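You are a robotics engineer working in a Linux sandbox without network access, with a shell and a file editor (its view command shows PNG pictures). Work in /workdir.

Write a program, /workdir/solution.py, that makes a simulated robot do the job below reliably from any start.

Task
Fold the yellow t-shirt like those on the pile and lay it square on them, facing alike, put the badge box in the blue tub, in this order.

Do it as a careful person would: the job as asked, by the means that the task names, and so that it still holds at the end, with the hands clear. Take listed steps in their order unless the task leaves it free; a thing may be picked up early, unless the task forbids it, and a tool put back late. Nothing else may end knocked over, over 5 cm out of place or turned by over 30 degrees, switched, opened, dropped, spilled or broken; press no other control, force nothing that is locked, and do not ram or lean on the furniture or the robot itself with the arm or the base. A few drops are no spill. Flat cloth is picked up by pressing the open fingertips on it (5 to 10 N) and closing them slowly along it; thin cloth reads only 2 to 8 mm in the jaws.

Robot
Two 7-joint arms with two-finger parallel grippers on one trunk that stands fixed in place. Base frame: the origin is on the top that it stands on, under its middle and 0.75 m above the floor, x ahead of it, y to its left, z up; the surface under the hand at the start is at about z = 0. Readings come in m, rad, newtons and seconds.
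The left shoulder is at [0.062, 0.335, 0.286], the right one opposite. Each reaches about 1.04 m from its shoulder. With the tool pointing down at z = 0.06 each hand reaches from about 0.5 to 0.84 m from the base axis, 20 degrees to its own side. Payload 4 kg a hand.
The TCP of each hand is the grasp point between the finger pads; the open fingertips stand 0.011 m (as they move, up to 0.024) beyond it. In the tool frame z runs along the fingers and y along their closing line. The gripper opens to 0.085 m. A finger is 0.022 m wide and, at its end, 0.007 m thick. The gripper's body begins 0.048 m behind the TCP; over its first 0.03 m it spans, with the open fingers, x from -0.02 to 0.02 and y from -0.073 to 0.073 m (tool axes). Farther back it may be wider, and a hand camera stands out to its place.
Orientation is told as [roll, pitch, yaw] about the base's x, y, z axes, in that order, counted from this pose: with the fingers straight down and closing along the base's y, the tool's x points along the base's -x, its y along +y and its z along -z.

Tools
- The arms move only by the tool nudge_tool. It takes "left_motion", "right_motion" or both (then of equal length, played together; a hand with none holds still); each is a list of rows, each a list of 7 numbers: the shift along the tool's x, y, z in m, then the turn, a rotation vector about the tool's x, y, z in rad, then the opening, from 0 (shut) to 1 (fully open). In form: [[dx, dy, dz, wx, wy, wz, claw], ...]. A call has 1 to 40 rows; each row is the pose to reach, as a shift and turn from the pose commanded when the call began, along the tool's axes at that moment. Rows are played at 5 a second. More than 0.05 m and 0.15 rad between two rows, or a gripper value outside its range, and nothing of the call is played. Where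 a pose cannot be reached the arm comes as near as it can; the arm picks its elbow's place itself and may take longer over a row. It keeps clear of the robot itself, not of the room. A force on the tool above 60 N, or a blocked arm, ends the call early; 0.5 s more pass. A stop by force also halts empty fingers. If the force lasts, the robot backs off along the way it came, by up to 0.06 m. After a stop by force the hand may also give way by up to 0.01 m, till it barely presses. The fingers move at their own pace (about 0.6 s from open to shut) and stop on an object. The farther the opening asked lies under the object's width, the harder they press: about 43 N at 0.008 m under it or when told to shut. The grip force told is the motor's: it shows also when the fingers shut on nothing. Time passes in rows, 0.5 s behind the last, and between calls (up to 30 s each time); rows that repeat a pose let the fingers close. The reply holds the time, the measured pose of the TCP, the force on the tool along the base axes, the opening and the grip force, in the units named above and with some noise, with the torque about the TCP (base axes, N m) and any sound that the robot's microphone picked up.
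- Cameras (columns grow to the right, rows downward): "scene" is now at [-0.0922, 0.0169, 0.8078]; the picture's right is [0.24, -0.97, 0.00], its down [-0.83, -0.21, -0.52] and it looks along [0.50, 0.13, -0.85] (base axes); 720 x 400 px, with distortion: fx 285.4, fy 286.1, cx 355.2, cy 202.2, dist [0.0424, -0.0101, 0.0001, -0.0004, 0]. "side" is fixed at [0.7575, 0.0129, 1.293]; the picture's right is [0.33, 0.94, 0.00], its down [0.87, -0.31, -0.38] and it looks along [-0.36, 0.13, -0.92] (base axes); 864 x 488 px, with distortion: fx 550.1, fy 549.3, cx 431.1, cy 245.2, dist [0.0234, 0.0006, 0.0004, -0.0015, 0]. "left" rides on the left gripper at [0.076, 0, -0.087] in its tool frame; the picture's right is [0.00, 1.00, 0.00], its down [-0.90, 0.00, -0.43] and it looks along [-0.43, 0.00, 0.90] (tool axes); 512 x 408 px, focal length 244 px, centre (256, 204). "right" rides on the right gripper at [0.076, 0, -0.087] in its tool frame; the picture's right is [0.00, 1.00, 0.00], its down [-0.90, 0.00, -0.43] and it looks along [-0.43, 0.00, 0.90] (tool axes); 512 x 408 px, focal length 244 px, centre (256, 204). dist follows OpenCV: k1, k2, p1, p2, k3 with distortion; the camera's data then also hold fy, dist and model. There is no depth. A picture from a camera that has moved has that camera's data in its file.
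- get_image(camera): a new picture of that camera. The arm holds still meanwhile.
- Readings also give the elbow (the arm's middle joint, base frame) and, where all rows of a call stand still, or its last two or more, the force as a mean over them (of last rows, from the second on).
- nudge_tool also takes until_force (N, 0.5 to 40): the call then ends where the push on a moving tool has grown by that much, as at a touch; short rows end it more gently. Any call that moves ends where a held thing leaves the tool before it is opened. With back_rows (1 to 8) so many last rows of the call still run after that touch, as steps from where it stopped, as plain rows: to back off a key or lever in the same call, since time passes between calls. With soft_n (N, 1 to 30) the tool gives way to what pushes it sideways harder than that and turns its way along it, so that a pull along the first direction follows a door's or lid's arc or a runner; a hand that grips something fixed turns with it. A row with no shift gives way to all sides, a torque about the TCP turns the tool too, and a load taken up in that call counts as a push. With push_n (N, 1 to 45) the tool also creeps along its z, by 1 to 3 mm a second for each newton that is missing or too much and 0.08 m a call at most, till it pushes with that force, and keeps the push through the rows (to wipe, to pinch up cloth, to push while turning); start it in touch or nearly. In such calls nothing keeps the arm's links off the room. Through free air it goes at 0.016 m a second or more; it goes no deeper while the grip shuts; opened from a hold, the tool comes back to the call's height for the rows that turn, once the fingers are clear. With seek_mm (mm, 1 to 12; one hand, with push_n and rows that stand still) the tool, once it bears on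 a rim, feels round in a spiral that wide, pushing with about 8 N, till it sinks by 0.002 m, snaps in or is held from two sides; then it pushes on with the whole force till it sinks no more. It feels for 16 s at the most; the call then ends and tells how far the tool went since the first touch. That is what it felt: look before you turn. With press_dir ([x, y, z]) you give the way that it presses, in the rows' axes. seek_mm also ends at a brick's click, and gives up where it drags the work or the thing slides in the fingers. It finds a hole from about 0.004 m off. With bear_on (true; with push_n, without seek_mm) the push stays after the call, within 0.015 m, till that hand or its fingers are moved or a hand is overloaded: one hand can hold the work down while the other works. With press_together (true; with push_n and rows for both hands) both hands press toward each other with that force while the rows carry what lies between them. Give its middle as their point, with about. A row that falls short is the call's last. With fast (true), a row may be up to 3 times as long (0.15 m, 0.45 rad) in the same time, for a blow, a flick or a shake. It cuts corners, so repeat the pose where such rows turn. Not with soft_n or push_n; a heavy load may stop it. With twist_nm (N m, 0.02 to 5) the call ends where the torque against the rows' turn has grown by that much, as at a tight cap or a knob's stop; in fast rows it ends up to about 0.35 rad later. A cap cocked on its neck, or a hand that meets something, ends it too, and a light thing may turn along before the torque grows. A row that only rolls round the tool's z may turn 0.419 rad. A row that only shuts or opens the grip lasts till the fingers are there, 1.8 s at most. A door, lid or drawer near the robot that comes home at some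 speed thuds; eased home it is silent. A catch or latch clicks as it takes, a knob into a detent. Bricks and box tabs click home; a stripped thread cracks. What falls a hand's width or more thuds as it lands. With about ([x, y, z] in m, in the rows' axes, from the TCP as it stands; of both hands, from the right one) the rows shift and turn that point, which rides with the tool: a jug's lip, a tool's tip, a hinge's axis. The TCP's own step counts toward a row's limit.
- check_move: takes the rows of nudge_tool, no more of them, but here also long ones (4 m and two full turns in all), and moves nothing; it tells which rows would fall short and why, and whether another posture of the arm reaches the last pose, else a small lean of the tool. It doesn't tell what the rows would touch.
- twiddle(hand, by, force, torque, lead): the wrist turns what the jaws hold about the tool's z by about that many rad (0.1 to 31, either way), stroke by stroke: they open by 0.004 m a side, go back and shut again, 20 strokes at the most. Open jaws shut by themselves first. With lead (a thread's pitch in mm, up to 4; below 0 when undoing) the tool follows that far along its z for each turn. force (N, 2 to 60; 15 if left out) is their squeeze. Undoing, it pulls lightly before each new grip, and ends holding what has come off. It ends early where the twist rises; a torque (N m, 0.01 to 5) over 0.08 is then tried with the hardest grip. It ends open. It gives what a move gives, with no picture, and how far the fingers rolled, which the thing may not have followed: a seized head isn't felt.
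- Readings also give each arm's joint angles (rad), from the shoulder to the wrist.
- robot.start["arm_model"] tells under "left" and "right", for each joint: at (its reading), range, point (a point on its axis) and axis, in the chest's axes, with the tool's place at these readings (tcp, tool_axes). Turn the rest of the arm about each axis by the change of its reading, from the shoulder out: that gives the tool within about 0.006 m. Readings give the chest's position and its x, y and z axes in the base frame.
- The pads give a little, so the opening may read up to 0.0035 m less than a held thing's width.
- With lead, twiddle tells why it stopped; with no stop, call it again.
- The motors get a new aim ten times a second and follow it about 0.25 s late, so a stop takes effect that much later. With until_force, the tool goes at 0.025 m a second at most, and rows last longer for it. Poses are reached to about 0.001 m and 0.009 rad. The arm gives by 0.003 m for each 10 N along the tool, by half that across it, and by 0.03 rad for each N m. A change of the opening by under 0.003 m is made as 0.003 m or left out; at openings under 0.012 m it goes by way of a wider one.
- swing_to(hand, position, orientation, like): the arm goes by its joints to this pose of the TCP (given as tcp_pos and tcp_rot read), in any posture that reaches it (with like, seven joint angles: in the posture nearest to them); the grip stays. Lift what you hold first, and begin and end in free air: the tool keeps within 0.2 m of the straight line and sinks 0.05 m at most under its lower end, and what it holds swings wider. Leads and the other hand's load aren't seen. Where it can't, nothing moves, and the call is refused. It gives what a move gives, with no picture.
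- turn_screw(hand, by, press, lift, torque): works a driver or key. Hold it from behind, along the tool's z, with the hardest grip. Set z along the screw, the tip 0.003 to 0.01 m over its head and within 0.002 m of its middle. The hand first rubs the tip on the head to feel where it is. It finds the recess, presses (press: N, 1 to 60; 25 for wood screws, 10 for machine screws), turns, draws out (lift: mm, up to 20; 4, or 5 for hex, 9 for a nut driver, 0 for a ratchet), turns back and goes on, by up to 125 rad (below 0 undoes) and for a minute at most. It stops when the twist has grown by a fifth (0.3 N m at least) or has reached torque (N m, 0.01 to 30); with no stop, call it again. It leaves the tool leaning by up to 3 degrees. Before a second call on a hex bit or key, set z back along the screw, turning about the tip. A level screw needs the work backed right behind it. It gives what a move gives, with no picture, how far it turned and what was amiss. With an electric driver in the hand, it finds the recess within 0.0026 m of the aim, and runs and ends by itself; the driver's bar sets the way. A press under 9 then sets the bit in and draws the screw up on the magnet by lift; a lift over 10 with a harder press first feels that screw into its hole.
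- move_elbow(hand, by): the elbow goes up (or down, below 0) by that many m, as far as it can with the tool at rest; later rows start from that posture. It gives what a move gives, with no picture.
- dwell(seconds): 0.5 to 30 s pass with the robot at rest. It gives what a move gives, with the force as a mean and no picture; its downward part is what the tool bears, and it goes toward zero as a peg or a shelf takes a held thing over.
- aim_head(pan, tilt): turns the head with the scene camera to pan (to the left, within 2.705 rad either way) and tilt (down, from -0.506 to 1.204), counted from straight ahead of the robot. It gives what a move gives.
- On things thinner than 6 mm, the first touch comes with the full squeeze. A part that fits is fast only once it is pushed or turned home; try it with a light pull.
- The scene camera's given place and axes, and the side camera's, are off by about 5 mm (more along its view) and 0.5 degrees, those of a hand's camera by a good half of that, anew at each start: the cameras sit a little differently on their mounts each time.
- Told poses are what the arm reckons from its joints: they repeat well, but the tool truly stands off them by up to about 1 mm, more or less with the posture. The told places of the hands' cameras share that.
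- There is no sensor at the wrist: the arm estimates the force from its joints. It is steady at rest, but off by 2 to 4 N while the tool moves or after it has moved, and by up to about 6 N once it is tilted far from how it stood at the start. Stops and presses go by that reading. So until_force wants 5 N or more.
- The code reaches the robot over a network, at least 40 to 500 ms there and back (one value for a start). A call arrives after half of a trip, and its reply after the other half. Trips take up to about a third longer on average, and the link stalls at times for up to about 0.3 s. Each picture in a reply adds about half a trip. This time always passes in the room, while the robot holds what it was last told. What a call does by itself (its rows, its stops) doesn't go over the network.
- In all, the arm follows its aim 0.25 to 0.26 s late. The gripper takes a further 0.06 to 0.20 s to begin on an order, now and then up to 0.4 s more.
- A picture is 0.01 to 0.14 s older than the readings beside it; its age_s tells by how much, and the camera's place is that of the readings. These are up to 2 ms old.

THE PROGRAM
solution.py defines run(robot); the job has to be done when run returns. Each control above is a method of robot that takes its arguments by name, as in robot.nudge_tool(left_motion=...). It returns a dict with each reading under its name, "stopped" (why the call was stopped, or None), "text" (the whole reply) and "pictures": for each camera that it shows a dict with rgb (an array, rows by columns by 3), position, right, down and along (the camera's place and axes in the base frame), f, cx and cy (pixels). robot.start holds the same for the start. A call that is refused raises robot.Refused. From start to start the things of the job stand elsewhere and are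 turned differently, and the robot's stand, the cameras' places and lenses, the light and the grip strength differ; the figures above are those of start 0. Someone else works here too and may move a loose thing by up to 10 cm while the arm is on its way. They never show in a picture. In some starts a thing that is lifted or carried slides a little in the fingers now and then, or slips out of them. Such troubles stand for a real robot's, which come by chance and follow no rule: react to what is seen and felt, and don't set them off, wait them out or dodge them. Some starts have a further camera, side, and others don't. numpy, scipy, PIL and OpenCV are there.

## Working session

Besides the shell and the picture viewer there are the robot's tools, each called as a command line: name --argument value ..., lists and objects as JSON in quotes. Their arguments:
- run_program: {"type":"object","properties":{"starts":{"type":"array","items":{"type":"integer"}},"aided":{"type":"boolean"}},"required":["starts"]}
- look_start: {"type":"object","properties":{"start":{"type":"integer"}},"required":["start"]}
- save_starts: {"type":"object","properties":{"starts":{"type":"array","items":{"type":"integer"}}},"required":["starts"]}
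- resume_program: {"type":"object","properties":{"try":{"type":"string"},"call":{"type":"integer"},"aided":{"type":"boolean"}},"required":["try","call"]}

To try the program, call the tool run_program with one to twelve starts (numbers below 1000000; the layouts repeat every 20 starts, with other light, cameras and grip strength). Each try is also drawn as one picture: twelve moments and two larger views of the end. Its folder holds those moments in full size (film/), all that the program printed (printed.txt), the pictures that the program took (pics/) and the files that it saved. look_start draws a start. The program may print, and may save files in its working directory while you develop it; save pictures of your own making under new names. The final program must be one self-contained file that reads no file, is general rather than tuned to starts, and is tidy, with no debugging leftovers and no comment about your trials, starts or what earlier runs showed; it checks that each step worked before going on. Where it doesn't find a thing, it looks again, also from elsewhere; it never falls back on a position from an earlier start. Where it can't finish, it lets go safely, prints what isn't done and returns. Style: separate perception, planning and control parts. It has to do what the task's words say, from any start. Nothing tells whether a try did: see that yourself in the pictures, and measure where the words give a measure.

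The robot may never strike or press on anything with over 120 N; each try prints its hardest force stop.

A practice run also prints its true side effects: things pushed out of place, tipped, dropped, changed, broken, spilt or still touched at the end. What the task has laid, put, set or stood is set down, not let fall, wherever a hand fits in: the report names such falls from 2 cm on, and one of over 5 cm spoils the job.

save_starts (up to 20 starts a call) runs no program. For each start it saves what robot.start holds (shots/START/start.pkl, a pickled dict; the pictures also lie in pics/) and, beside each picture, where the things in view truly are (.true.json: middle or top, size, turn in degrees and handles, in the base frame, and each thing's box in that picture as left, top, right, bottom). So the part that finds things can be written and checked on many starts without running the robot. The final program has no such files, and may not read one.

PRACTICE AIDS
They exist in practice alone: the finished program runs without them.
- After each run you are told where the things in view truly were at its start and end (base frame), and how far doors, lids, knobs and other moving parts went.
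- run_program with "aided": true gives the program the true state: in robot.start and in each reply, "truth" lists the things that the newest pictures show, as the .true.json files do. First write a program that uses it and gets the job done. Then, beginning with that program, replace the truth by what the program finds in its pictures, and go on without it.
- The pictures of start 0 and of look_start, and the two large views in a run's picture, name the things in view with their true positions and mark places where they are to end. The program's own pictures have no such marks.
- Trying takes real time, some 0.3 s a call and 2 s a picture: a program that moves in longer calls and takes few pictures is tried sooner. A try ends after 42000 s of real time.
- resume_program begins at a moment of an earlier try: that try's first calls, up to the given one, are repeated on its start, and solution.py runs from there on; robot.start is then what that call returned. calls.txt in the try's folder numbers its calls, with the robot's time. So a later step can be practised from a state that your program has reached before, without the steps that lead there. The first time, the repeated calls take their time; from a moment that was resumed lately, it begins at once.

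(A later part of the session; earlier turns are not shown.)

```bash
cd /workdir; cat src/a_head.py src/b_perception.py
```

```text
"""Fold the yellow t-shirt onto the pile, then put the badge box in the blue tub.

The shirt is lifted and regripped by its lowest point until it hangs from two opposite corners. It
is laid out flat with the print up, and its lower half is folded under. Then it is pinched along one
side fold and let down on the pile in a zigzag, which tucks both sides under. The basket, the pile's
board and the box's tray are slid aside as far as the work needs, and slid back afterwards.

Lengths are in m and angles in degrees, in the base frame, unless said otherwise.
"""
import cv2
import numpy as np
from scipy import ndimage
from scipy.optimize import least_squares, minimize
from scipy.spatial.transform import Rotation

# ================================================================ what is known beforehand

HANDS = ('left', 'right')
OTHER = {'left': 'right', 'right': 'left'}
SIDE = {'left': 1, 'right': -1}
SHOULDER = {hand: np.array([0.06, 0.33 * SIDE[hand], 0.286]) for hand in HANDS}
HEAD = np.array([-0.16, 0.0, 0.875])
FINGERS_DOWN = np.diag([-1.0, 1.0, -1.0])
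OPEN = 0.085
FINGER_WIDTH = 0.022
TIP = 0.024                     # shut fingertips beyond the TCP
CAMERA = np.array([0.076, 0.0, -0.111])     # a hand's camera in the tool's axes, from the fingertips
SIGHT = np.array([-0.2, 0.0, 1.0])          # the middle of what it sees past the fingers
UPPER_ARM, FOREARM, WRIST_TO_TIP = 0.421, 0.314, 0.334
WRIST_REACH = (0.30, 0.705)     # easy distances from shoulder to wrist
WRIST_BEND, WRIST_ROLL = 103.0, 150.0
ROW_TIME = 0.2

TABLE = np.array([[0.0, -0.44], [0.74, 0.92]])      # nearest right and farthest left corner
BASKET = (0.31, 0.24, 0.06)
BOARD = (0.39, 0.32, 0.006)     # under the pile
BOX = (0.075, 0.05, 0.03)
TRAY = (0.105, 0.085, 0.009)
TUB = (0.15, 0.11, 0.035)
FLOOR_THICKNESS = 0.004         # of the tray and the tub

# Points of the flat shirt are (u, v): u from the middle outward, v from the neck downward.
TOP_EDGE = np.array([(0.0, 0.02), (0.04, 0.016), (0.077, 0.001), (0.092, 0.013), (0.212, 0.063), (0.374, 0.17)])
HALF_SPAN, HALF_WIDTH, SHIRT_LENGTH = 0.374, 0.235, 0.68
PRINT_ZONE = np.array([[-0.1, 0.11], [0.1, 0.3]])


class Trouble(Exception):
    """A step did not work out."""


# ================================================================ geometry

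def norm(vector):
    return float(np.linalg.norm(vector))


def unit(vector):
    return np.asarray(vector, float) / (norm(vector) + 1e-12)


def heading(vector):
    return float(np.degrees(np.arctan2(vector[1], vector[0])))


def direction(angle):
    return np.array([np.cos(np.radians(angle)), np.sin(np.radians(angle))])


def wrap(angle, period=360.0):
    return (angle + period / 2) % period - period / 2


def at_height(points, z):
    points = np.asarray(points, float)[..., :2]
    return np.concatenate([points, np.full(points.shape[:-1] + (1,), float(z))], -1)


def grid(low, high, cell):
    """Points of a plane, indexed by their first and then their second coordinate."""
    return np.stack(np.meshgrid(*(np.arange(a, b, cell) for a, b in zip(low, high)), indexing='ij'), -1)


class Place:
    """A flat thing's own axes on the table: the first points to `angle`, the second to its left."""

    def __init__(self, x, y, angle):
        self.origin = np.array([x, y], float)
        self.angle = float(angle)
        self.axes = np.array([direction(angle), direction(angle + 90)])

    def world(self, points):
        return self.origin + np.asarray(points, float) @ self.axes

    def local(self, points):
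        return (np.asarray(points, float)[..., :2] - self.origin) @ self.axes.T


class Block(Place):
    """An upright box-shaped thing."""

    def __init__(self, x, y, angle, size, foot=0.0):
        super().__init__(x, y, angle)
        self.size = np.array(size, float)
        self.foot, self.top = foot, foot + size[2]

    def corners(self, margin=0.0):
        return self.world(np.array([(1, 1), (-1, 1), (-1, -1), (1, -1)]) * (self.size[:2] / 2 + margin))

    def vertices(self):
        return np.vstack([at_height(self.corners(), z) for z in (self.foot, self.top)])

    def covers(self, points, margin=0.0):
        return (abs(self.local(points)) < self.size[:2] / 2 + margin).all(-1)


def collar_place(pile):
    """The (u, v) axes of the pile's topmost shirt."""
    return Place(*pile.world((-pile.size[0] / 2, 0)), pile.angle - 90)


def top_edge(u):
    """The points of the shirt's neckline and shoulders at some u."""
    return np.stack([u, np.interp(np.abs(u), *TOP_EDGE.T)], -1)


# ================================================================ perception

CELL = 0.002
EDGE_DROP = 0.014               # the rounded edges of a folded shirt lie this far under its top


def yellowness(rgb):
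    r, g, b = np.moveaxis(rgb, -1, 0)
    return (np.minimum(r, g) - b) / (np.maximum(r, g) + 10) * (g < 1.1 * r)


def is_yellow(rgb):
    return yellowness(rgb) > 0.3


def inkiness(rgb):
    """From 0 on plain yellow cloth to 1 on its print."""
    yellow = yellowness(rgb)
    return np.clip(1.3 - 1.5 * yellow / np.median(yellow[yellow > 0.3]), 0, 1) if (yellow > 0.3).any() else 0 * yellow


def is_red(rgb):
    r, g, b = np.moveaxis(rgb, -1, 0)
    return (r > 1.7 * g + 8) & (r > 1.6 * b + 8) & (g - b < 0.3 * (r - b))


def is_blue(rgb):
    r, g, b = np.moveaxis(rgb, -1, 0)
    return (b > 1.6 * r + 5) & (b > 1.15 * g)


def largest_patch(mask, least=1):
    """The largest connected patch of a mask; empty if it has fewer than `least` cells."""
    labels, count = ndimage.label(mask)
    sizes = np.bincount(labels.ravel(), minlength=2)[1:]
    return labels == (1 + sizes.argmax() if count and sizes.max() >= least else -1)


class View:
    """A picture with its camera. `clear` tells the pixels that no limb hides.

    For a camera on a hand, `gap` is the opening of that hand's fingers.
    """

    def __init__(self, picture, limbs, gap=None):
        self.on_hand = gap is not None
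        self.rgb = cv2.GaussianBlur(np.asarray(picture['rgb'], np.float32), (0, 0), 0.7)
        self.position = np.array(picture['position'], float)
        self.axes = np.array([picture['right'], picture['down'], picture['along']], float)
        self.focal = np.array([picture['f'], picture.get('fy', picture['f'])], float)
        self.centre = np.array([picture['cx'], picture['cy']], float)
        self.distortion = np.array(picture.get('dist', np.zeros(5)), float)
        height, width = self.rgb.shape[:2]
        pixels = np.dstack(np.meshgrid(np.arange(1.5, width, 4), np.arange(1.5, height, 4)))
        flat = cv2.undistortPoints(((pixels - self.centre) / self.focal).reshape(-1, 1, 2), np.eye(3), self.distortion)
        across, down = np.moveaxis(flat.reshape(pixels.shape), -1, 0)
        rays = np.dstack([across, down, np.ones_like(down)]) @ self.axes
        rays /= np.linalg.norm(rays, axis=-1, keepdims=True)
        hidden = np.zeros(down.shape, bool)
        if self.on_hand:
            hidden = (down > 0.115) & ((abs(across) > 3.6 * gap - 0.03) | (down > 0.5))
        for a, b, radius in limbs:
            for offset in np.linspace(a, b, 12) - self.position:
                hidden |= rays @ offset > np.sqrt(max(offset @ offset - radius ** 2, 0))
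        self.clear = cv2.resize(np.uint8(~hidden), (width, height), interpolation=cv2.INTER_NEAREST)

    def project(self, points):
        local = (np.asarray(points, float) - self.position) @ self.axes.T
        x, y = np.moveaxis(np.clip(local[..., :2] / np.maximum(local[..., 2:], 1e-6), -20, 20), -1, 0)
        k1, k2, p1, p2, k3 = self.distortion
        square = np.minimum(x * x + y * y, 3.5)
        gain = 1 + square * (k1 + square * (k2 + square * k3))
        return np.stack([x * gain + 2 * p1 * x * y + p2 * (square + 2 * x * x),
                         y * gain + 2 * p2 * x * y + p1 * (square + 2 * y * y)], -1) * self.focal + self.centre

    def sample(self, points, image=None):
        """The picture's colours, or another image's values, at a two-dimensional array of points."""
        pixels = self.project(points).astype(np.float32)
        return cv2.remap(self.rgb if image is None else image, pixels, None, cv2.INTER_LINEAR)

    def sees(self, points):
        return self.sample(points, self.clear.astype(np.float32)) > 0.99

    def without(self, block):
        """The picture with a block blacked out."""
        corners = block.corners(0.012)
        rim = np.linspace(corners, np.roll(corners, 1, 0), 20).reshape(-1, 2)
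        points = np.vstack([at_height(rim, z) for z in (block.foot, block.top + 0.012)])
        points = points[(points - self.position) @ self.axes[2] > 0.05]
        if len(points) < 3:
            return self.rgb
        hull = cv2.convexHull(np.rint(self.project(points)).astype(np.int32))
        return cv2.fillPoly(self.rgb.copy(), [hull], (0, 0, 0))


# ---------------------------------------------------------------- rigid things

def find_block(view, colour, size, foot, zone):
    """Fit a block's silhouette to the largest patch of a colour within a zone of the table, or None."""
    points = grid(*zone, CELL)
    tops = at_height(points, foot + size[2])
    coloured = colour(view.sample(tops)) & view.sees(tops)
    closed = ndimage.binary_fill_holes(ndimage.binary_closing(np.pad(coloured, 6), iterations=5))[6:-6, 6:-6]
    patch = largest_patch(ndimage.binary_opening(closed, iterations=5), 0.3 * size[0] * size[1] / CELL ** 2)
    if not patch.any():
        return None
    patch = ndimage.binary_dilation(patch, iterations=3) & coloured
    hull = cv2.convexHull(points[patch].astype(np.float32))[:, 0]
    normals = direction(np.arange(0, 360, 5)).T
    extents = (hull @ normals.T).max(0) + CELL / 2

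    def misfit(p):
        rays = Block(*p[:3], size, foot).vertices() - view.position
        seen = view.position[:2] + rays[:, :2] * (foot + size[2] - view.position[2]) / rays[:, 2:]
        return (seen @ normals.T).max(0) - p[3] - extents     # p[3] allows for blur and round corners

    best = min((least_squares(misfit, [*hull.mean(0), angle, 0], loss='soft_l1', f_scale=0.002, x_scale='jac')
                for angle in (-60, 0, 60)), key=lambda result: result.cost)
    found = Block(*best.x[:2], wrap(best.x[2], 180), size, foot)
    whole = view.sees(at_height(found.corners(0.004), found.top)[None]).all()
    return found if whole and np.median(abs(best.fun)) < 0.004 and abs(best.x[3]) < 0.09 * size[0] else None


def find_rim(view, size, near, reach, angles):
    """The rectangular rim near a point along which the picture gets darker inward, or None."""
    cell = 0.003 if size[0] > 0.2 else 0.0015
    extent = reach + norm(size[:2]) / 2 + 0.01
    points = at_height(grid(near - extent, near + extent, cell), size[2])
    shade = np.log(view.sample(points).max(-1) + 10)
    slopes = [ndimage.gaussian_filter(shade, 1.0, order=order) for order in ((1, 0), (0, 1))]
    usable = ndimage.binary_erosion(view.sees(points), iterations=3) & ~ndimage.binary_dilation(
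        is_red(view.sample(points)) | is_yellow(view.sample(points)), iterations=3)
    steps = np.arange(-reach, reach + 1e-9, cell)
    first = int(round((extent - reach) / cell))
    best = (0.0, None)
    for angle in angles:
        corners = Block(0, 0, angle, size).corners(-cell)
        scores = []
        for a, b in zip(corners, np.roll(corners, -1, 0)):
            outward = unit(a + b)
            slope = (slopes[0] * outward[0] + slopes[1] * outward[1]) * usable
            edge = np.maximum(slope / (abs(slope) + 0.06), -0.1)
            cells = np.rint(np.linspace(0.88 * a + 0.12 * b, 0.12 * a + 0.88 * b, 20) / cell).astype(int) + first
            scores.append(np.mean([edge[i:i + len(steps), j:j + len(steps)] for i, j in cells], 0))
        score = np.mean(scores, 0)
        i, j = np.unravel_index(score.argmax(), score.shape)
        if score[i, j] > best[0]:
            best = (score[i, j], Block(near[0] + steps[i], near[1] + steps[j], angle, size))
    return best[1] if best[0] > 0.3 else None


def find_pile(view, zone, top):
    """The rectangle round the folded shirts, with its first axis from the collar to the fold, or None."""
    points = grid(*zone, CELL)
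    edges = at_height(points, top - EDGE_DROP)
    yellow = ndimage.binary_opening(is_yellow(view.sample(edges)) & view.sees(edges), iterations=3)
    patch = ndimage.binary_fill_holes(largest_patch(yellow, 0.04 / CELL ** 2))
    if not patch.any():
        return None
    centre, sides, angle = cv2.minAreaRect(points[patch].astype(np.float32))
    pile = Block(*centre, angle + 90 * (sides[1] > sides[0]), (max(sides) + CELL, min(sides) + CELL, top))
    whole = view.sees(at_height(pile.corners(0.004), top - EDGE_DROP)[None]).all()
    marks = find_marks(view, pile)
    if not whole or marks is None or patch.sum() * CELL ** 2 < 0.8 * sides[0] * sides[1]:
        return None
    lettering, stripe = pile.local(marks)
    return Block(*centre, wrap(pile.angle + 180 * (stripe[0] < lettering[0])), pile.size)


def find_marks(view, pile):
    """The middles of the topmost print and of the red stripe under its lettering, or None."""
    points = pile.world(grid(-0.36 * pile.size[:2], 0.36 * pile.size[:2], CELL))
    colours = view.sample(at_height(points, pile.top))
    ink = ndimage.binary_opening(~is_yellow(colours))
    stripe = largest_patch(colours[..., 0] > 1.9 * colours[..., 1], 10)
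    return np.array([points[ink].mean(0), points[stripe].mean(0)]) if ink.any() and stripe.any() else None


def read_print(view, pile):
    """The ink on the pile's topmost shirt, over the cells of PRINT_ZONE."""
    return inkiness(view.sample(at_height(collar_place(pile).world(grid(*PRINT_ZONE, CELL)), pile.top)))


# ---------------------------------------------------------------- the hanging shirt

def hanging_cloth(view, grip, pile):
    """The points that look like cloth on the upright plane through a grip that faces the camera."""
    across = direction(heading(grip - view.position) + 90)
    plane = grid((-0.25, 0.04), (0.25, grip[2]), 0.003)
    points = np.dstack([grip[:2] + plane[..., :1] * across, plane[..., 1]])
    return points[largest_patch(ndimage.binary_opening(is_yellow(view.sample(points, view.without(pile)))), 60)]


def lowest_part(cloth, rise):
    """The middle of the lowest lobe of hanging cloth, `rise` above its end."""
    end = cloth[cloth[:, 2] < cloth[:, 2].min() + 0.004].mean(0)
    level = cloth[abs(cloth[:, 2] - end[2] - rise) < 0.004]
    apart = np.linalg.norm(level - end, axis=1)
    return level[apart < apart.min() + 0.012].mean(0)


def hanging_tip(level_view, head_view, grip, pile, rise, depth):
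    """Where to grip the lowest lobe, `rise` above its end, or None.

    A level view gives the line to it and the head a stretch of that line. The point of this stretch
    is taken that is nearest to `depth` beyond the plumb line of the grip.
    """
    cloth = hanging_cloth(level_view, grip, pile)
    if not len(cloth):
        return None
    spot = lowest_part(cloth, rise)
    sight = unit(spot - level_view.position)
    depths = np.arange(-0.14, 0.14, 0.002)
    colours = head_view.without(pile)
    for slack in (0.0, 0.01, 0.025):
        hits = is_yellow(head_view.sample(spot + np.outer(depths, sight)[None] + (0, 0, slack), colours))
        stretch = depths[largest_patch(hits[0], 4)]
        if len(stretch):
            margin = min(0.024, np.ptp(stretch) / 2)
            return spot + sight * np.clip(depth, stretch[0] + margin, stretch[-1] - margin)
    return None


def shows_print(view, stance):
    """Whether a shirt that hangs from its shoulders at a stance has its print toward a camera."""
    plane = grid((-0.1, -0.3), (0.1, -0.03), 0.003)
    points = np.dstack([stance[:2] + plane[..., :1] * direction(stance[3]), stance[2] + plane[..., 1]])
    yellow = is_yellow(view.sample(points))
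    ink = ndimage.binary_fill_holes(yellow) & ~yellow & view.sees(points)
    return ink.sum() * 0.003 ** 2 > 0.001


# ---------------------------------------------------------------- the lying shirt

class Cloth:
    """The shirt as seen from above, each spot taken from the best view of it; `pile` is left out."""

    def __init__(self, views, pile, height=0.004):
        self.points = grid(*TABLE, CELL)
        points = at_height(self.points, height)
        colours = np.zeros(points.shape, np.float32)
        coarseness = np.full(points.shape[:2], np.inf)
        for view in views:
            distance = np.linalg.norm(points - view.position, axis=-1) * (1 if view.on_hand else 10)
            better = view.sees(points) & (distance < coarseness)
            colours[better] = view.sample(points, view.without(pile) if pile else None)[better]
            coarseness[better] = distance[better]
        self.seen = np.isfinite(coarseness)
        yellow = ndimage.binary_opening(is_yellow(colours), iterations=2)
        self.mask = ndimage.binary_fill_holes(largest_patch(yellow, 0.004 / CELL ** 2))
        self.area = self.mask.sum() * CELL ** 2
        bare = np.pad(self.seen & ~self.mask, 1)
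        self.outside_by = CELL * (ndimage.distance_transform_edt(~self.mask)
                                  - ndimage.distance_transform_edt(~bare)[1:-1, 1:-1])
        self.ink = np.float32(inkiness(colours) * (self.mask & self.seen & (self.outside_by < -0.01)))

    @staticmethod
    def _read(layer, points):
        cells = (np.atleast_2d(points) - TABLE[0]) / CELL
        return ndimage.map_coordinates(layer, np.moveaxis(cells, -1, 0), output=float, order=1, mode='nearest')

    def distance(self, points):
        """How far points lie outside the cloth; negative on it."""
        return self._read(self.outside_by, points)

    def thickest_spot(self):
        return self.points.reshape(-1, 2)[ndimage.distance_transform_edt(self.mask).argmax()]

    def edge(self, point, outward, reach=0.06):
        """Where the cloth ends on the way outward through a point."""
        line = point + np.outer(np.arange(reach, -reach, -0.001), outward)
        return line[np.argmax(np.r_[self.distance(line)[:-1] < 0, True])]

    def find_neck(self):
        """The shirt's place by the outline of its neck and shoulders, or None."""
        line = top_edge(np.linspace(-0.13, 0.13, 27))

        def misfits(origins, angle):
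            on, under = (origins[..., None, :] + Place(0, 0, angle).world(part - top_edge(0.0))
                         for part in (line, line[::3] + (0, 0.03)))
            return np.concatenate([self.distance(on), np.maximum(self.distance(under) + 0.015, 0),
                                   0.02 * (1 - self._read(self.seen.view(np.uint8), on))], -1)

        rim = self.points[self.mask & (self.outside_by > -1.5 * CELL)][::2]
        if not len(rim):
            return None
        angles = np.arange(0, 360, 5)
        costs = np.array([np.linalg.norm(misfits(rim, angle), axis=-1) for angle in angles])
        best = min((least_squares(lambda p: misfits(p[:2], p[2]), [*rim[costs[i].argmin()], angles[i]],
                                  x_scale=(1, 1, 500)) for i in costs.min(1).argsort()[:8]), key=lambda fit: fit.cost)
        self.neck_misfit = norm(best.fun) / np.sqrt(len(line))
        return Place(*Place(*best.x).world(-top_edge(0.0)), wrap(best.x[2])) if self.neck_misfit < 0.0035 else None

    def find_print(self, ink):
        """The shirt's place by its print, whose ink is given, or None."""
        middle = PRINT_ZONE.mean(0)
        cells = grid(*PRINT_ZONE, CELL) - middle
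        centred = np.float32(ink - ink.mean())

        def peak(angle):
            turn = cv2.getRotationMatrix2D(tuple((np.array(ink.shape[::-1]) - 1) / 2), float(angle), 1.0)
            scores = cv2.filter2D(self.ink, -1, cv2.warpAffine(centred, turn, ink.shape[::-1]))
            return scores.max(), *self.points.reshape(-1, 2)[scores.argmax()], angle

        def unlikeness(p):
            seen = self._read(self.ink, Place(*p).world(cells))
            return 1 - unit((seen - seen.mean()).ravel()) @ unit(centred.ravel())

        start = np.array(max(map(peak, range(0, 360, 8)))[1:])
        best = minimize(unlikeness, start, method='Nelder-Mead',
                        options={'initial_simplex': start + np.vstack([np.zeros(3), np.diag([0.004, 0.004, 3])]),
                                 'xatol': 0.1, 'fatol': 1e-4})
        self.print_misfit = best.fun
        return Place(*Place(*best.x).world(-middle), wrap(best.x[2])) if best.fun < 0.5 else None


def fold_misfits(cloth, place, length):
    """By how much the cloth reaches beyond the line of the cross fold, on both sides of the chest."""
    return np.array([place.local(cloth.edge(place.world((u, length)), place.axes[1], 0.1))[1] - length
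                     for u in (-0.12, 0.12)])


def assess(cloth, place, pile):
    """How a shirt with its print up lies: 'halved', 'flat' or 'crumpled'."""
    length = pile.size[0]
    beyond = fold_misfits(cloth, place, length)

    def covers(top, half_width):
        return (cloth.distance(place.world(grid((-half_width, top), (half_width, length - 0.03), 0.01))) < 0).mean() > 0.98

    if abs(beyond).max() < 0.025 and abs(wrap(place.angle)) < 25 and covers(0.055, 0.15):
        return 'halved'
    return 'flat' if beyond.min() > 0.09 and abs(wrap(place.angle - 90, 180)) < 30 and covers(0.17, 0.17) else 'crumpled'


def lies_square(cloth, place, pile):
    """Whether the shirt on the pile has its print over the pile's print, and nothing sticks out."""
    target, middle = collar_place(pile), PRINT_ZONE.mean(0)
    offset = abs(target.local(place.world(middle)) - middle).max()
    overhang = (abs(pile.local(cloth.points[cloth.mask])) - pile.size[:2] / 2).max()
    return offset < 0.02 and abs(wrap(place.angle - target.angle)) < 7 and overhang < 0.025
```

```bash
cd /workdir; cat src/c_planning.py src/d_control.py
```

```text
# ================================================================ planning
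# A waypoint holds the place of the shut fingertips, the azimuth that the fingers point to, their
# dip below level, their roll, and the gap between the jaws. With no roll the jaws close along a
# level line and the camera is on top or on the far side. Yaw is where the camera's side points
# when the tool is set upright; the jaws close across it.

PINCH_GAP = 0.045
EDGE_GRIP = 0.018               # how far inside the cloth's edge a finger's middle is set
ELBOWS_OUT = 40.0               # how far the tools lean apart when one hand is behind the other


def tool_axes(azimuth, dip, roll):
    a, d = np.radians([azimuth, dip])
    z = np.array([np.cos(d) * np.cos(a), np.cos(d) * np.sin(a), -np.sin(d)])
    x = np.array([np.sin(d) * np.cos(a), np.sin(d) * np.sin(a), np.cos(d)])
    return np.stack([x, np.cross(z, x), z], 1) @ Rotation.from_rotvec([0, 0, np.radians(roll)]).as_matrix()


def tip_shortfall(gap):
    """How far the fingertips stand back from their shut place at this gap."""
    return float(np.interp(gap, [0.013, 0.029, 0.042, 0.059, 0.072, 0.085], [0, 0.0004, 0.002, 0.005, 0.0083, 0.013]))


def outward(hand, point):
    return heading(np.asarray(point)[:2] - SHOULDER[hand][:2])


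def steepest_dip(hand, point, azimuth, lean=125.0, wish=90.0):
    """The dip nearest to a wish that keeps the wrist in easy reach, and by how much that fails."""
    dips = np.arange(90 - lean, 90.1 + min(lean, 35), 0.5)
    d = np.radians(dips)
    fingers = np.c_[np.outer(np.cos(d), direction(azimuth)), -np.sin(d)]
    wrists = np.asarray(point) - WRIST_TO_TIP * fingers - SHOULDER[hand]
    reach = np.linalg.norm(wrists, axis=1)
    level = np.linalg.norm(wrists[:, :2], axis=1)
    at_wrist = np.arccos(np.clip((reach ** 2 + FOREARM ** 2 - UPPER_ARM ** 2) / (2 * reach * FOREARM), -1, 1))
    slope = np.arctan2(wrists[:, 2], level) - at_wrist
    forearms = np.c_[wrists[:, :2] * (np.cos(slope) / level)[:, None], np.sin(slope)]
    bend = np.degrees(np.arccos(np.clip((forearms * fingers).sum(1), -1, 1)))
    excess = (np.maximum(np.maximum(reach - WRIST_REACH[1], WRIST_REACH[0] - reach), 0)
              + 0.0035 * np.maximum(bend - WRIST_BEND, 0))
    best = np.argmin(excess * 1e5 + abs(dips - wish))
    return float(dips[best]), float(excess[best])


def upright(hand, point, yaw=None, gap=0.0, aside=0.0):
    """The waypoint at a point with the tool as upright as the arm allows.

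    With `aside`, up to 1, the tool leans toward the arm's own side, to leave room for the other arm.
    """
    azimuth = outward(hand, point)
    azimuth += aside * (-90 * SIDE[hand] - azimuth) / 2
    roll = 0.0 if yaw is None else np.clip(azimuth - yaw, -WRIST_ROLL, WRIST_ROLL)
    return np.array([*point, azimuth, steepest_dip(hand, point, azimuth, wish=90 - aside * ELBOWS_OUT)[0], roll, gap])


def shifted(waypoint, by=(0, 0, 0), gap=None):
    return np.r_[waypoint[:3] + by, waypoint[3:6], waypoint[6] if gap is None else gap]


def easy_yaw(hand, point, yaw, turn=0.0):
    """Of a yaw and its opposite, the one that needs less roll halfway through a coming turn."""
    easiest = outward(hand, point) - turn / 2
    return easiest + wrap(yaw - easiest, 180)


def viewpoint(hand, point, height, yaw=None):
    """The waypoint at a height from which a hand's camera has a point of the table in full sight."""
    def miss(spot):
        waypoint = upright(hand, at_height(spot, height), yaw)
        axes = tool_axes(*waypoint[3:6])
        camera, sight = waypoint[:3] + axes @ CAMERA, axes @ SIGHT
        cramped = max(0.29 - norm(spot - SHOULDER[hand][:2]), 0)
        return norm(point - (camera - sight * camera[2] / sight[2])[:2]) + 10 * cramped

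    best = np.asarray(point, float)
    for step in (0.08, 0.08, 0.04, 0.02, 0.01):
        best = min(best + grid((-step, -step), (1.5 * step, 1.5 * step), step).reshape(-1, 2), key=miss)
    return upright(hand, at_height(best, height), yaw, OPEN)


def touching(hand, point, yaw, gap):
    """The waypoint with both open fingertips just on a level point, as near to a yaw as reach allows."""
    for turn in sorted(range(-90, 91, 10), key=abs):
        azimuth = easy_yaw(hand, point, yaw + turn)
        dip, excess = steepest_dip(hand, point, azimuth, lean=25.0)
        if excess < 0.008:
            fingers = tool_axes(azimuth, dip, 0)[:, 2]
            edge = (0, 0, FINGER_WIDTH / 2 * abs(np.cos(np.radians(dip))))
            return np.array([*(point + tip_shortfall(gap) * fingers + edge), azimuth, dip, azimuth - yaw - turn, gap])
    raise Trouble('a spot on the table is out of reach')


def resample(keys, rows, calm):
    """One key a row along straight legs. `calm` rows are averaged, so hanging cloth does not swing."""
    times = np.r_[0, np.cumsum(rows)]
    count = max(1, int(np.ceil(times[-1] - 1e-6)))
    track = np.array([np.interp(np.linspace(0, times[-1], count + 1)[1:], times, column) for column in keys.T]).T
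    padded = np.vstack([keys[:1]] * (calm - 1) + [track] + [keys[-1:]] * (calm - 1))
    return np.array([padded[i:i + calm].mean(0) for i in range(count + calm - 1)])


class Hold:
    """Two hands that keep a line of cloth taut.

    A stance is the line's middle and its heading from the right hand to the left one. `twist` is
    each tool's yaw from that heading.
    """

    def __init__(self, waypoints):
        left, right = waypoints['left'], waypoints['right']
        self.stance = np.r_[(left[:3] + right[:3]) / 2, wrap(heading(left - right) - 90) + 90]
        self.span = norm((left - right)[:2])
        self.twist = {hand: waypoints[hand][3] - waypoints[hand][5] - self.stance[3] for hand in HANDS}

    def waypoints(self, stance):
        half = np.r_[direction(stance[3]), 0] * self.span / 2
        aside = direction(stance[3])[0] ** 2 * min(stance[2] / 0.3, 1)
        return {hand: upright(hand, stance[:3] + SIDE[hand] * half, stance[3] + self.twist[hand], 0.0, aside)
                for hand in HANDS}

    def tracks(self, stances, speed, calm):
        keys = np.array([self.stance, *stances], float)
        steps = np.diff(keys, axis=0)
        travel = np.linalg.norm(steps[:, :3], axis=1) + abs(np.radians(steps[:, 3])) * max(self.span / 2, 0.25)
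        rows = [self.waypoints(stance) for stance in resample(keys, travel / (speed * ROW_TIME) + 1e-6, calm)]
        return {hand: np.array([row[hand] for row in rows]) for hand in HANDS}


def hanging_pose(hand, z):
    """Where one hand holds the shirt up, in sight of the head and in reach of the other hand."""
    point, azimuth = (0.60, 0.08 * SIDE[hand], z), -45.0 * SIDE[hand]
    return np.array([*point, azimuth, steepest_dip(hand, point, azimuth)[0], 0.0, 0.0])


def reaching_in(hand, point, back, gap):
    """The level pose, camera down and some way back from a point, in which a hand takes hanging cloth."""
    azimuth = -65.0 * SIDE[hand]
    return np.array([*(point - back * np.r_[direction(azimuth), 0]), azimuth, 0.0, -180.0 * SIDE[hand], gap])


def wheel(start, end, riser):
    """Legs that turn the line between two grips over, without slack or strain; `riser` goes up."""
    sinker = OTHER[riser]
    lines = [pose[riser][:3] - pose[sinker][:3] for pose in (start, end)]
    angles = [np.arctan2(line[1] * SIDE[riser], -line[2]) for line in lines]
    legs = []
    for share in np.linspace(0, 1, 5)[1:]:
        leg = {hand: start[hand] + share * (end[hand] - start[hand]) for hand in HANDS}
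        middle = (leg[riser][:3] + leg[sinker][:3]) / 2
        angle = np.interp(share, (0, 1), angles)
        half = np.interp(share, (0, 1), [norm(line[1:]) / 2 for line in lines])
        for hand, sign in ((riser, 1), (sinker, -1)):
            leg[hand][1:3] = middle[1:] + sign * half * np.array([np.sin(angle) * SIDE[riser], -np.cos(angle)])
            leg[hand][4] = min(leg[hand][4], steepest_dip(hand, leg[hand][:3], leg[hand][3])[0])
        legs.append(leg)
    return legs


def shoulder_spots(cloth, place):
    """Where to pinch the shoulders: as far apart as their edges lie flat and free."""
    spots = []
    for side in (1, -1):
        edge = top_edge(side * np.arange(0.1, 0.255, 0.005))
        flat = edge[np.cumprod(abs(cloth.distance(place.world(edge))) < 0.01) > 0]
        u = side * max(abs(flat[:, 0]).max(initial=0) - 0.035, 0.11)
        spots.append(cloth.edge(place.world(top_edge(u)), -place.axes[1], 0.02)
                     + (EDGE_GRIP + PINCH_GAP / 2) * place.axes[1])
    return spots


def seam_spots(cloth, place, v):
    """Where to pinch the side seams at some v."""
    return [cloth.edge(place.world((side * HALF_WIDTH, v)), side * place.axes[0], 0.09) - side * EDGE_GRIP * place.axes[0]
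            for side in (1, -1)]


def fold_line_pinches(spots, goal):
    """For each hand its spot and yaw, to gather a ridge along the line between two spots.

    `goal` is the heading that the hold is going to have.
    """
    right, left = sorted(spots, key=lambda spot: spot[1])
    line = heading(left - right)
    return {hand: (spot, easy_yaw(hand, spot, line, goal - line)) for hand, spot in (('left', left), ('right', right))}


def zigzag(pile, grips):
    """Stances that let the half-folded shirt down on the pile with both sides tucked under.

    `grips` are the two pinches in the shirt's own coordinates. The long side hangs lowest: its sleeve
    lands first and is laid out to the pile's edge, then the hands come back over it.
    """
    target = collar_place(pile)
    u, v = np.mean(grips, 0)
    edge = pile.size[1] / 2
    hanging = u + HALF_SPAN
    path = [(HALF_SPAN - 2 * edge, hanging + 0.03), (HALF_SPAN - 2 * edge, hanging),
            (-edge - 0.01, u + edge - 0.045), (0.0, u - 0.02), (edge - 0.025, 0.02), (edge - 0.02, 0.012)]
    return [np.r_[target.world((across, v)), pile.top + height, wrap(pile.angle - 90) + 90] for across, height in path]


# ================================================================ control

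class Rig:
    """Both arms and the head, driven through waypoints."""

    def __init__(self, robot):
        self.robot = robot
        self.state = robot.start
        self.now = {}
        for hand in HANDS:
            self.now[hand] = np.array([0, 0, 0, 0, 90, 180, min(self.gap(hand), OPEN)], float)
            self._adopt_measured(hand)

    def _order(self, control, **arguments):
        try:
            self.state = control(**arguments)
        except self.robot.Refused as refusal:
            raise Trouble(f'the robot refused a move ({refusal})') from refusal

    def gap(self, hand):
        return float(self.state[hand + '_width'])

    def holds_cloth(self, hand):
        return self.now[hand][6] == 0 and self.gap(hand) > 0.0007

    def force(self, hand):
        return np.array(self.state[hand + '_force'], float)

    def tip(self, hand):
        return self.now[hand][:3].copy()

    def _measured(self, hand):
        axes = Rotation.from_euler('xyz', self.state[hand + '_tcp_rot']).as_matrix() @ FINGERS_DOWN
        return np.array(self.state[hand + '_tcp_pos']) + TIP * axes[:, 2], axes

    def _adopt_measured(self, hand):
        tip, axes = self._measured(hand)
        guess = self.now[hand][3:6].copy()

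        def misfit(angles):
            return np.r_[Rotation.from_matrix(axes.T @ tool_axes(*angles)).as_rotvec(), 5e-4 * (angles - guess)]

        self.now[hand] = np.r_[tip, least_squares(misfit, guess).x, self.now[hand][6]]

    def swing(self, hand, waypoint):
        """Go to a waypoint by the joints, into the posture with the elbow up."""
        axes = tool_axes(*waypoint[3:6])
        self._order(self.robot.swing_to, hand=hand, position=(waypoint[:3] - TIP * axes[:, 2]).tolist(),
                    orientation=Rotation.from_matrix(axes @ FINGERS_DOWN).as_euler('xyz').tolist(),
                    like=[-float(np.radians(waypoint[3])) * SIDE[hand], 0.3, 0.0, 1.5, 0.0, 1.3, 0.0])
        self.now[hand] = np.r_[waypoint[:6], self.now[hand][6]]
        self._adopt_measured(hand)

    def unwind(self, hand, waypoint):
        """Swing to a waypoint, or to one near it if the robot finds no way there."""
        for shift in ((0, 0, 0), (0, 0, -0.06), (-0.06, 0, -0.03), (-0.03, -0.08, -0.03)):
            try:
                return self.swing(hand, upright(hand, waypoint[:3] + shift))
            except Trouble as trouble:
                print(f'Trying again: {trouble}.')
        raise Trouble(f'the {hand} arm cannot be unwound')

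    def settle(self, goals):
        """Go to waypoints with empty hands, and straighten an arm that has wound itself up."""
        self.hop(goals)
        for hand, waypoint in goals.items():
            joints = self.state[hand + '_joint angles']
            if joints[1] < -0.1 or max(abs(joints[2]), abs(joints[4])) > 1.3:
                self.unwind(hand, waypoint)
                self.hop({hand: waypoint})

    def _rows(self, hand, track):
        """Rows for nudge_tool, and whether they are too long for plain rows."""
        track = np.vstack([self.now[hand], track])
        axes = np.array([tool_axes(*waypoint[3:6]) for waypoint in track])
        tcps = track[:, :3] - TIP * axes[:, :, 2]
        turns = Rotation.from_matrix(axes[0].T @ axes)
        too_long = (np.linalg.norm(np.diff(tcps, axis=0), axis=1).max() > 0.049
                    or (turns[:-1].inv() * turns[1:]).magnitude().max() > 0.145)
        rows = np.c_[(tcps - tcps[0]) @ axes[0], turns.as_rotvec(), np.clip(track[:, 6] / OPEN, 0, 1)]
        return rows[1:].tolist(), bool(too_long)

    def _split_sharp_turns(self, tracks):
        """The tracks with rows put in wherever one row would turn a tool too far."""
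        full = {hand: np.vstack([self.now[hand], track]) for hand, track in tracks.items()}
        turns = [Rotation.from_matrix([tool_axes(*waypoint[3:6]) for waypoint in track]) for track in full.values()]
        parts = np.ceil(np.max([(r[:-1].inv() * r[1:]).magnitude() for r in turns], 0) / 0.36 + 1e-9)
        return {hand: resample(track, parts, 1) for hand, track in full.items()}

    def play(self, tracks, **options):
        """Play one waypoint a row; tell whether the hands arrived. Options go to nudge_tool."""
        tracks = self._split_sharp_turns(tracks)
        for first in range(0, len(next(iter(tracks.values()))), 40):
            arguments = dict(options)
            for hand, track in tracks.items():
                arguments[hand + '_motion'], too_long = self._rows(hand, track[first:first + 40])
                if too_long:
                    arguments['fast'] = True
            self._order(self.robot.nudge_tool, **arguments)
            arrived = not self.state['stopped']
            for hand, track in tracks.items():
                self.now[hand] = track[first:first + 40][-1].copy()
                tip, axes = self._measured(hand)
                askew = Rotation.from_matrix(axes.T @ tool_axes(*self.now[hand][3:6])).magnitude()
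                arrived = arrived and norm(tip - self.tip(hand)) < 0.015 and askew < 0.08
            for hand in tracks:
                astray = norm(self._measured(hand)[0] - self.tip(hand)) > 0.003 and norm(self.force(hand)) < 4
                if options or astray or not arrived:
                    self._adopt_measured(hand)
            if not arrived:
                return False
        return True

    def try_move(self, *legs, speed=0.4, calm=1, **options):
        """Play legs in turn. A leg maps hands to waypoints and may set its 'speed' and least 'rows'."""
        hands = [hand for hand in HANDS if any(hand in leg for leg in legs)]
        keys, rows = [np.array([self.now[hand] for hand in hands])], []
        for leg in legs:
            keys.append(np.array([leg.get(hand, last) for hand, last in zip(hands, keys[-1])]))
            step = keys[-1] - keys[-2]
            turn = abs(np.c_[step[:, 3:6], step[:, 3] - step[:, 5]]).max()
            travel = np.linalg.norm(step[:, :3], axis=1).max() / (leg.get('speed', speed) * ROW_TIME)
            rows.append(np.ceil(max(leg.get('rows', 1), travel, turn / 16) - 1e-6))
        track = resample(np.reshape(keys, (len(keys), -1)), rows, calm)
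        return self.play({hand: track[:, 7 * i:7 * i + 7] for i, hand in enumerate(hands)}, **options)

    def move(self, *legs, **options):
        if not self.try_move(*legs, **options):
            raise Trouble('an arm did not get to its place')

    def hop(self, goals, *legs, clearance=0.11):
        """Go to waypoints by way of a safe height, then play further legs."""
        def raised(waypoints):
            return {hand: shifted(waypoints[hand], (0, 0, max(clearance - waypoints[hand][2], 0))) for hand in goals}

        route = [leg for leg, end in ((raised(self.now), self.now), (raised(goals), goals))
                 if any(end[hand][2] < clearance - 0.005 for hand in goals)]
        self.move(*route, goals, *legs)

    def carry(self, hold, *stances, speed=0.3, calm=6):
        """Take a two-handed hold through stances, easing in from the tools' present poses."""
        tracks = hold.tracks(stances, speed, calm)
        for hand, track in tracks.items():
            fade = np.linspace(1, 0, min(len(track), 8) + 1)[1:, None]
            track[:len(fade), :6] += fade * (self.now[hand] - hold.waypoints(hold.stance)[hand])[:6]
        hold.stance = np.array(stances[-1], float)
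        if not self.play(tracks):
            raise Trouble('the hands did not get to their place with the shirt')

    def withdraw(self):
        """Take the open hands up and aside."""
        self.hop({hand: upright(hand, (0.42, 0.35 * SIDE[hand], 0.35), gap=OPEN) for hand in HANDS})

    def _limbs(self, camera):
        """Capsules round the parts of the arms that may stand in a camera's way."""
        limbs = []
        for hand in HANDS:
            if hand != camera:
                tip, axes = self._measured(hand)
                elbow, wrist = np.array(self.state[hand + '_elbow']), tip - WRIST_TO_TIP * axes[:, 2]
                palm = tip - 0.11 * axes[:, 2]
                limbs += [(at_height(SHOULDER[hand], 0), SHOULDER[hand], 0.06), (SHOULDER[hand], elbow, 0.075),
                          (elbow, wrist, 0.07), (wrist, palm, 0.06), (palm, palm + 0.08 * axes[:, 0], 0.06),
                          (palm, tip - 0.02 * axes[:, 2], 0.04 + self.gap(hand) / 2)]
        return limbs

    def look(self, camera):
        picture = self.robot.get_image(camera=camera)['pictures'][camera]
        return View(picture, self._limbs(camera), self.gap(camera) if camera in HANDS else None)

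    def aim_head(self, point):
        offset = np.asarray(point, float) - HEAD
        self._order(self.robot.aim_head, pan=float(np.arctan2(offset[1], offset[0])),
                    tilt=float(np.arctan2(-offset[2], norm(offset[:2]))))
```

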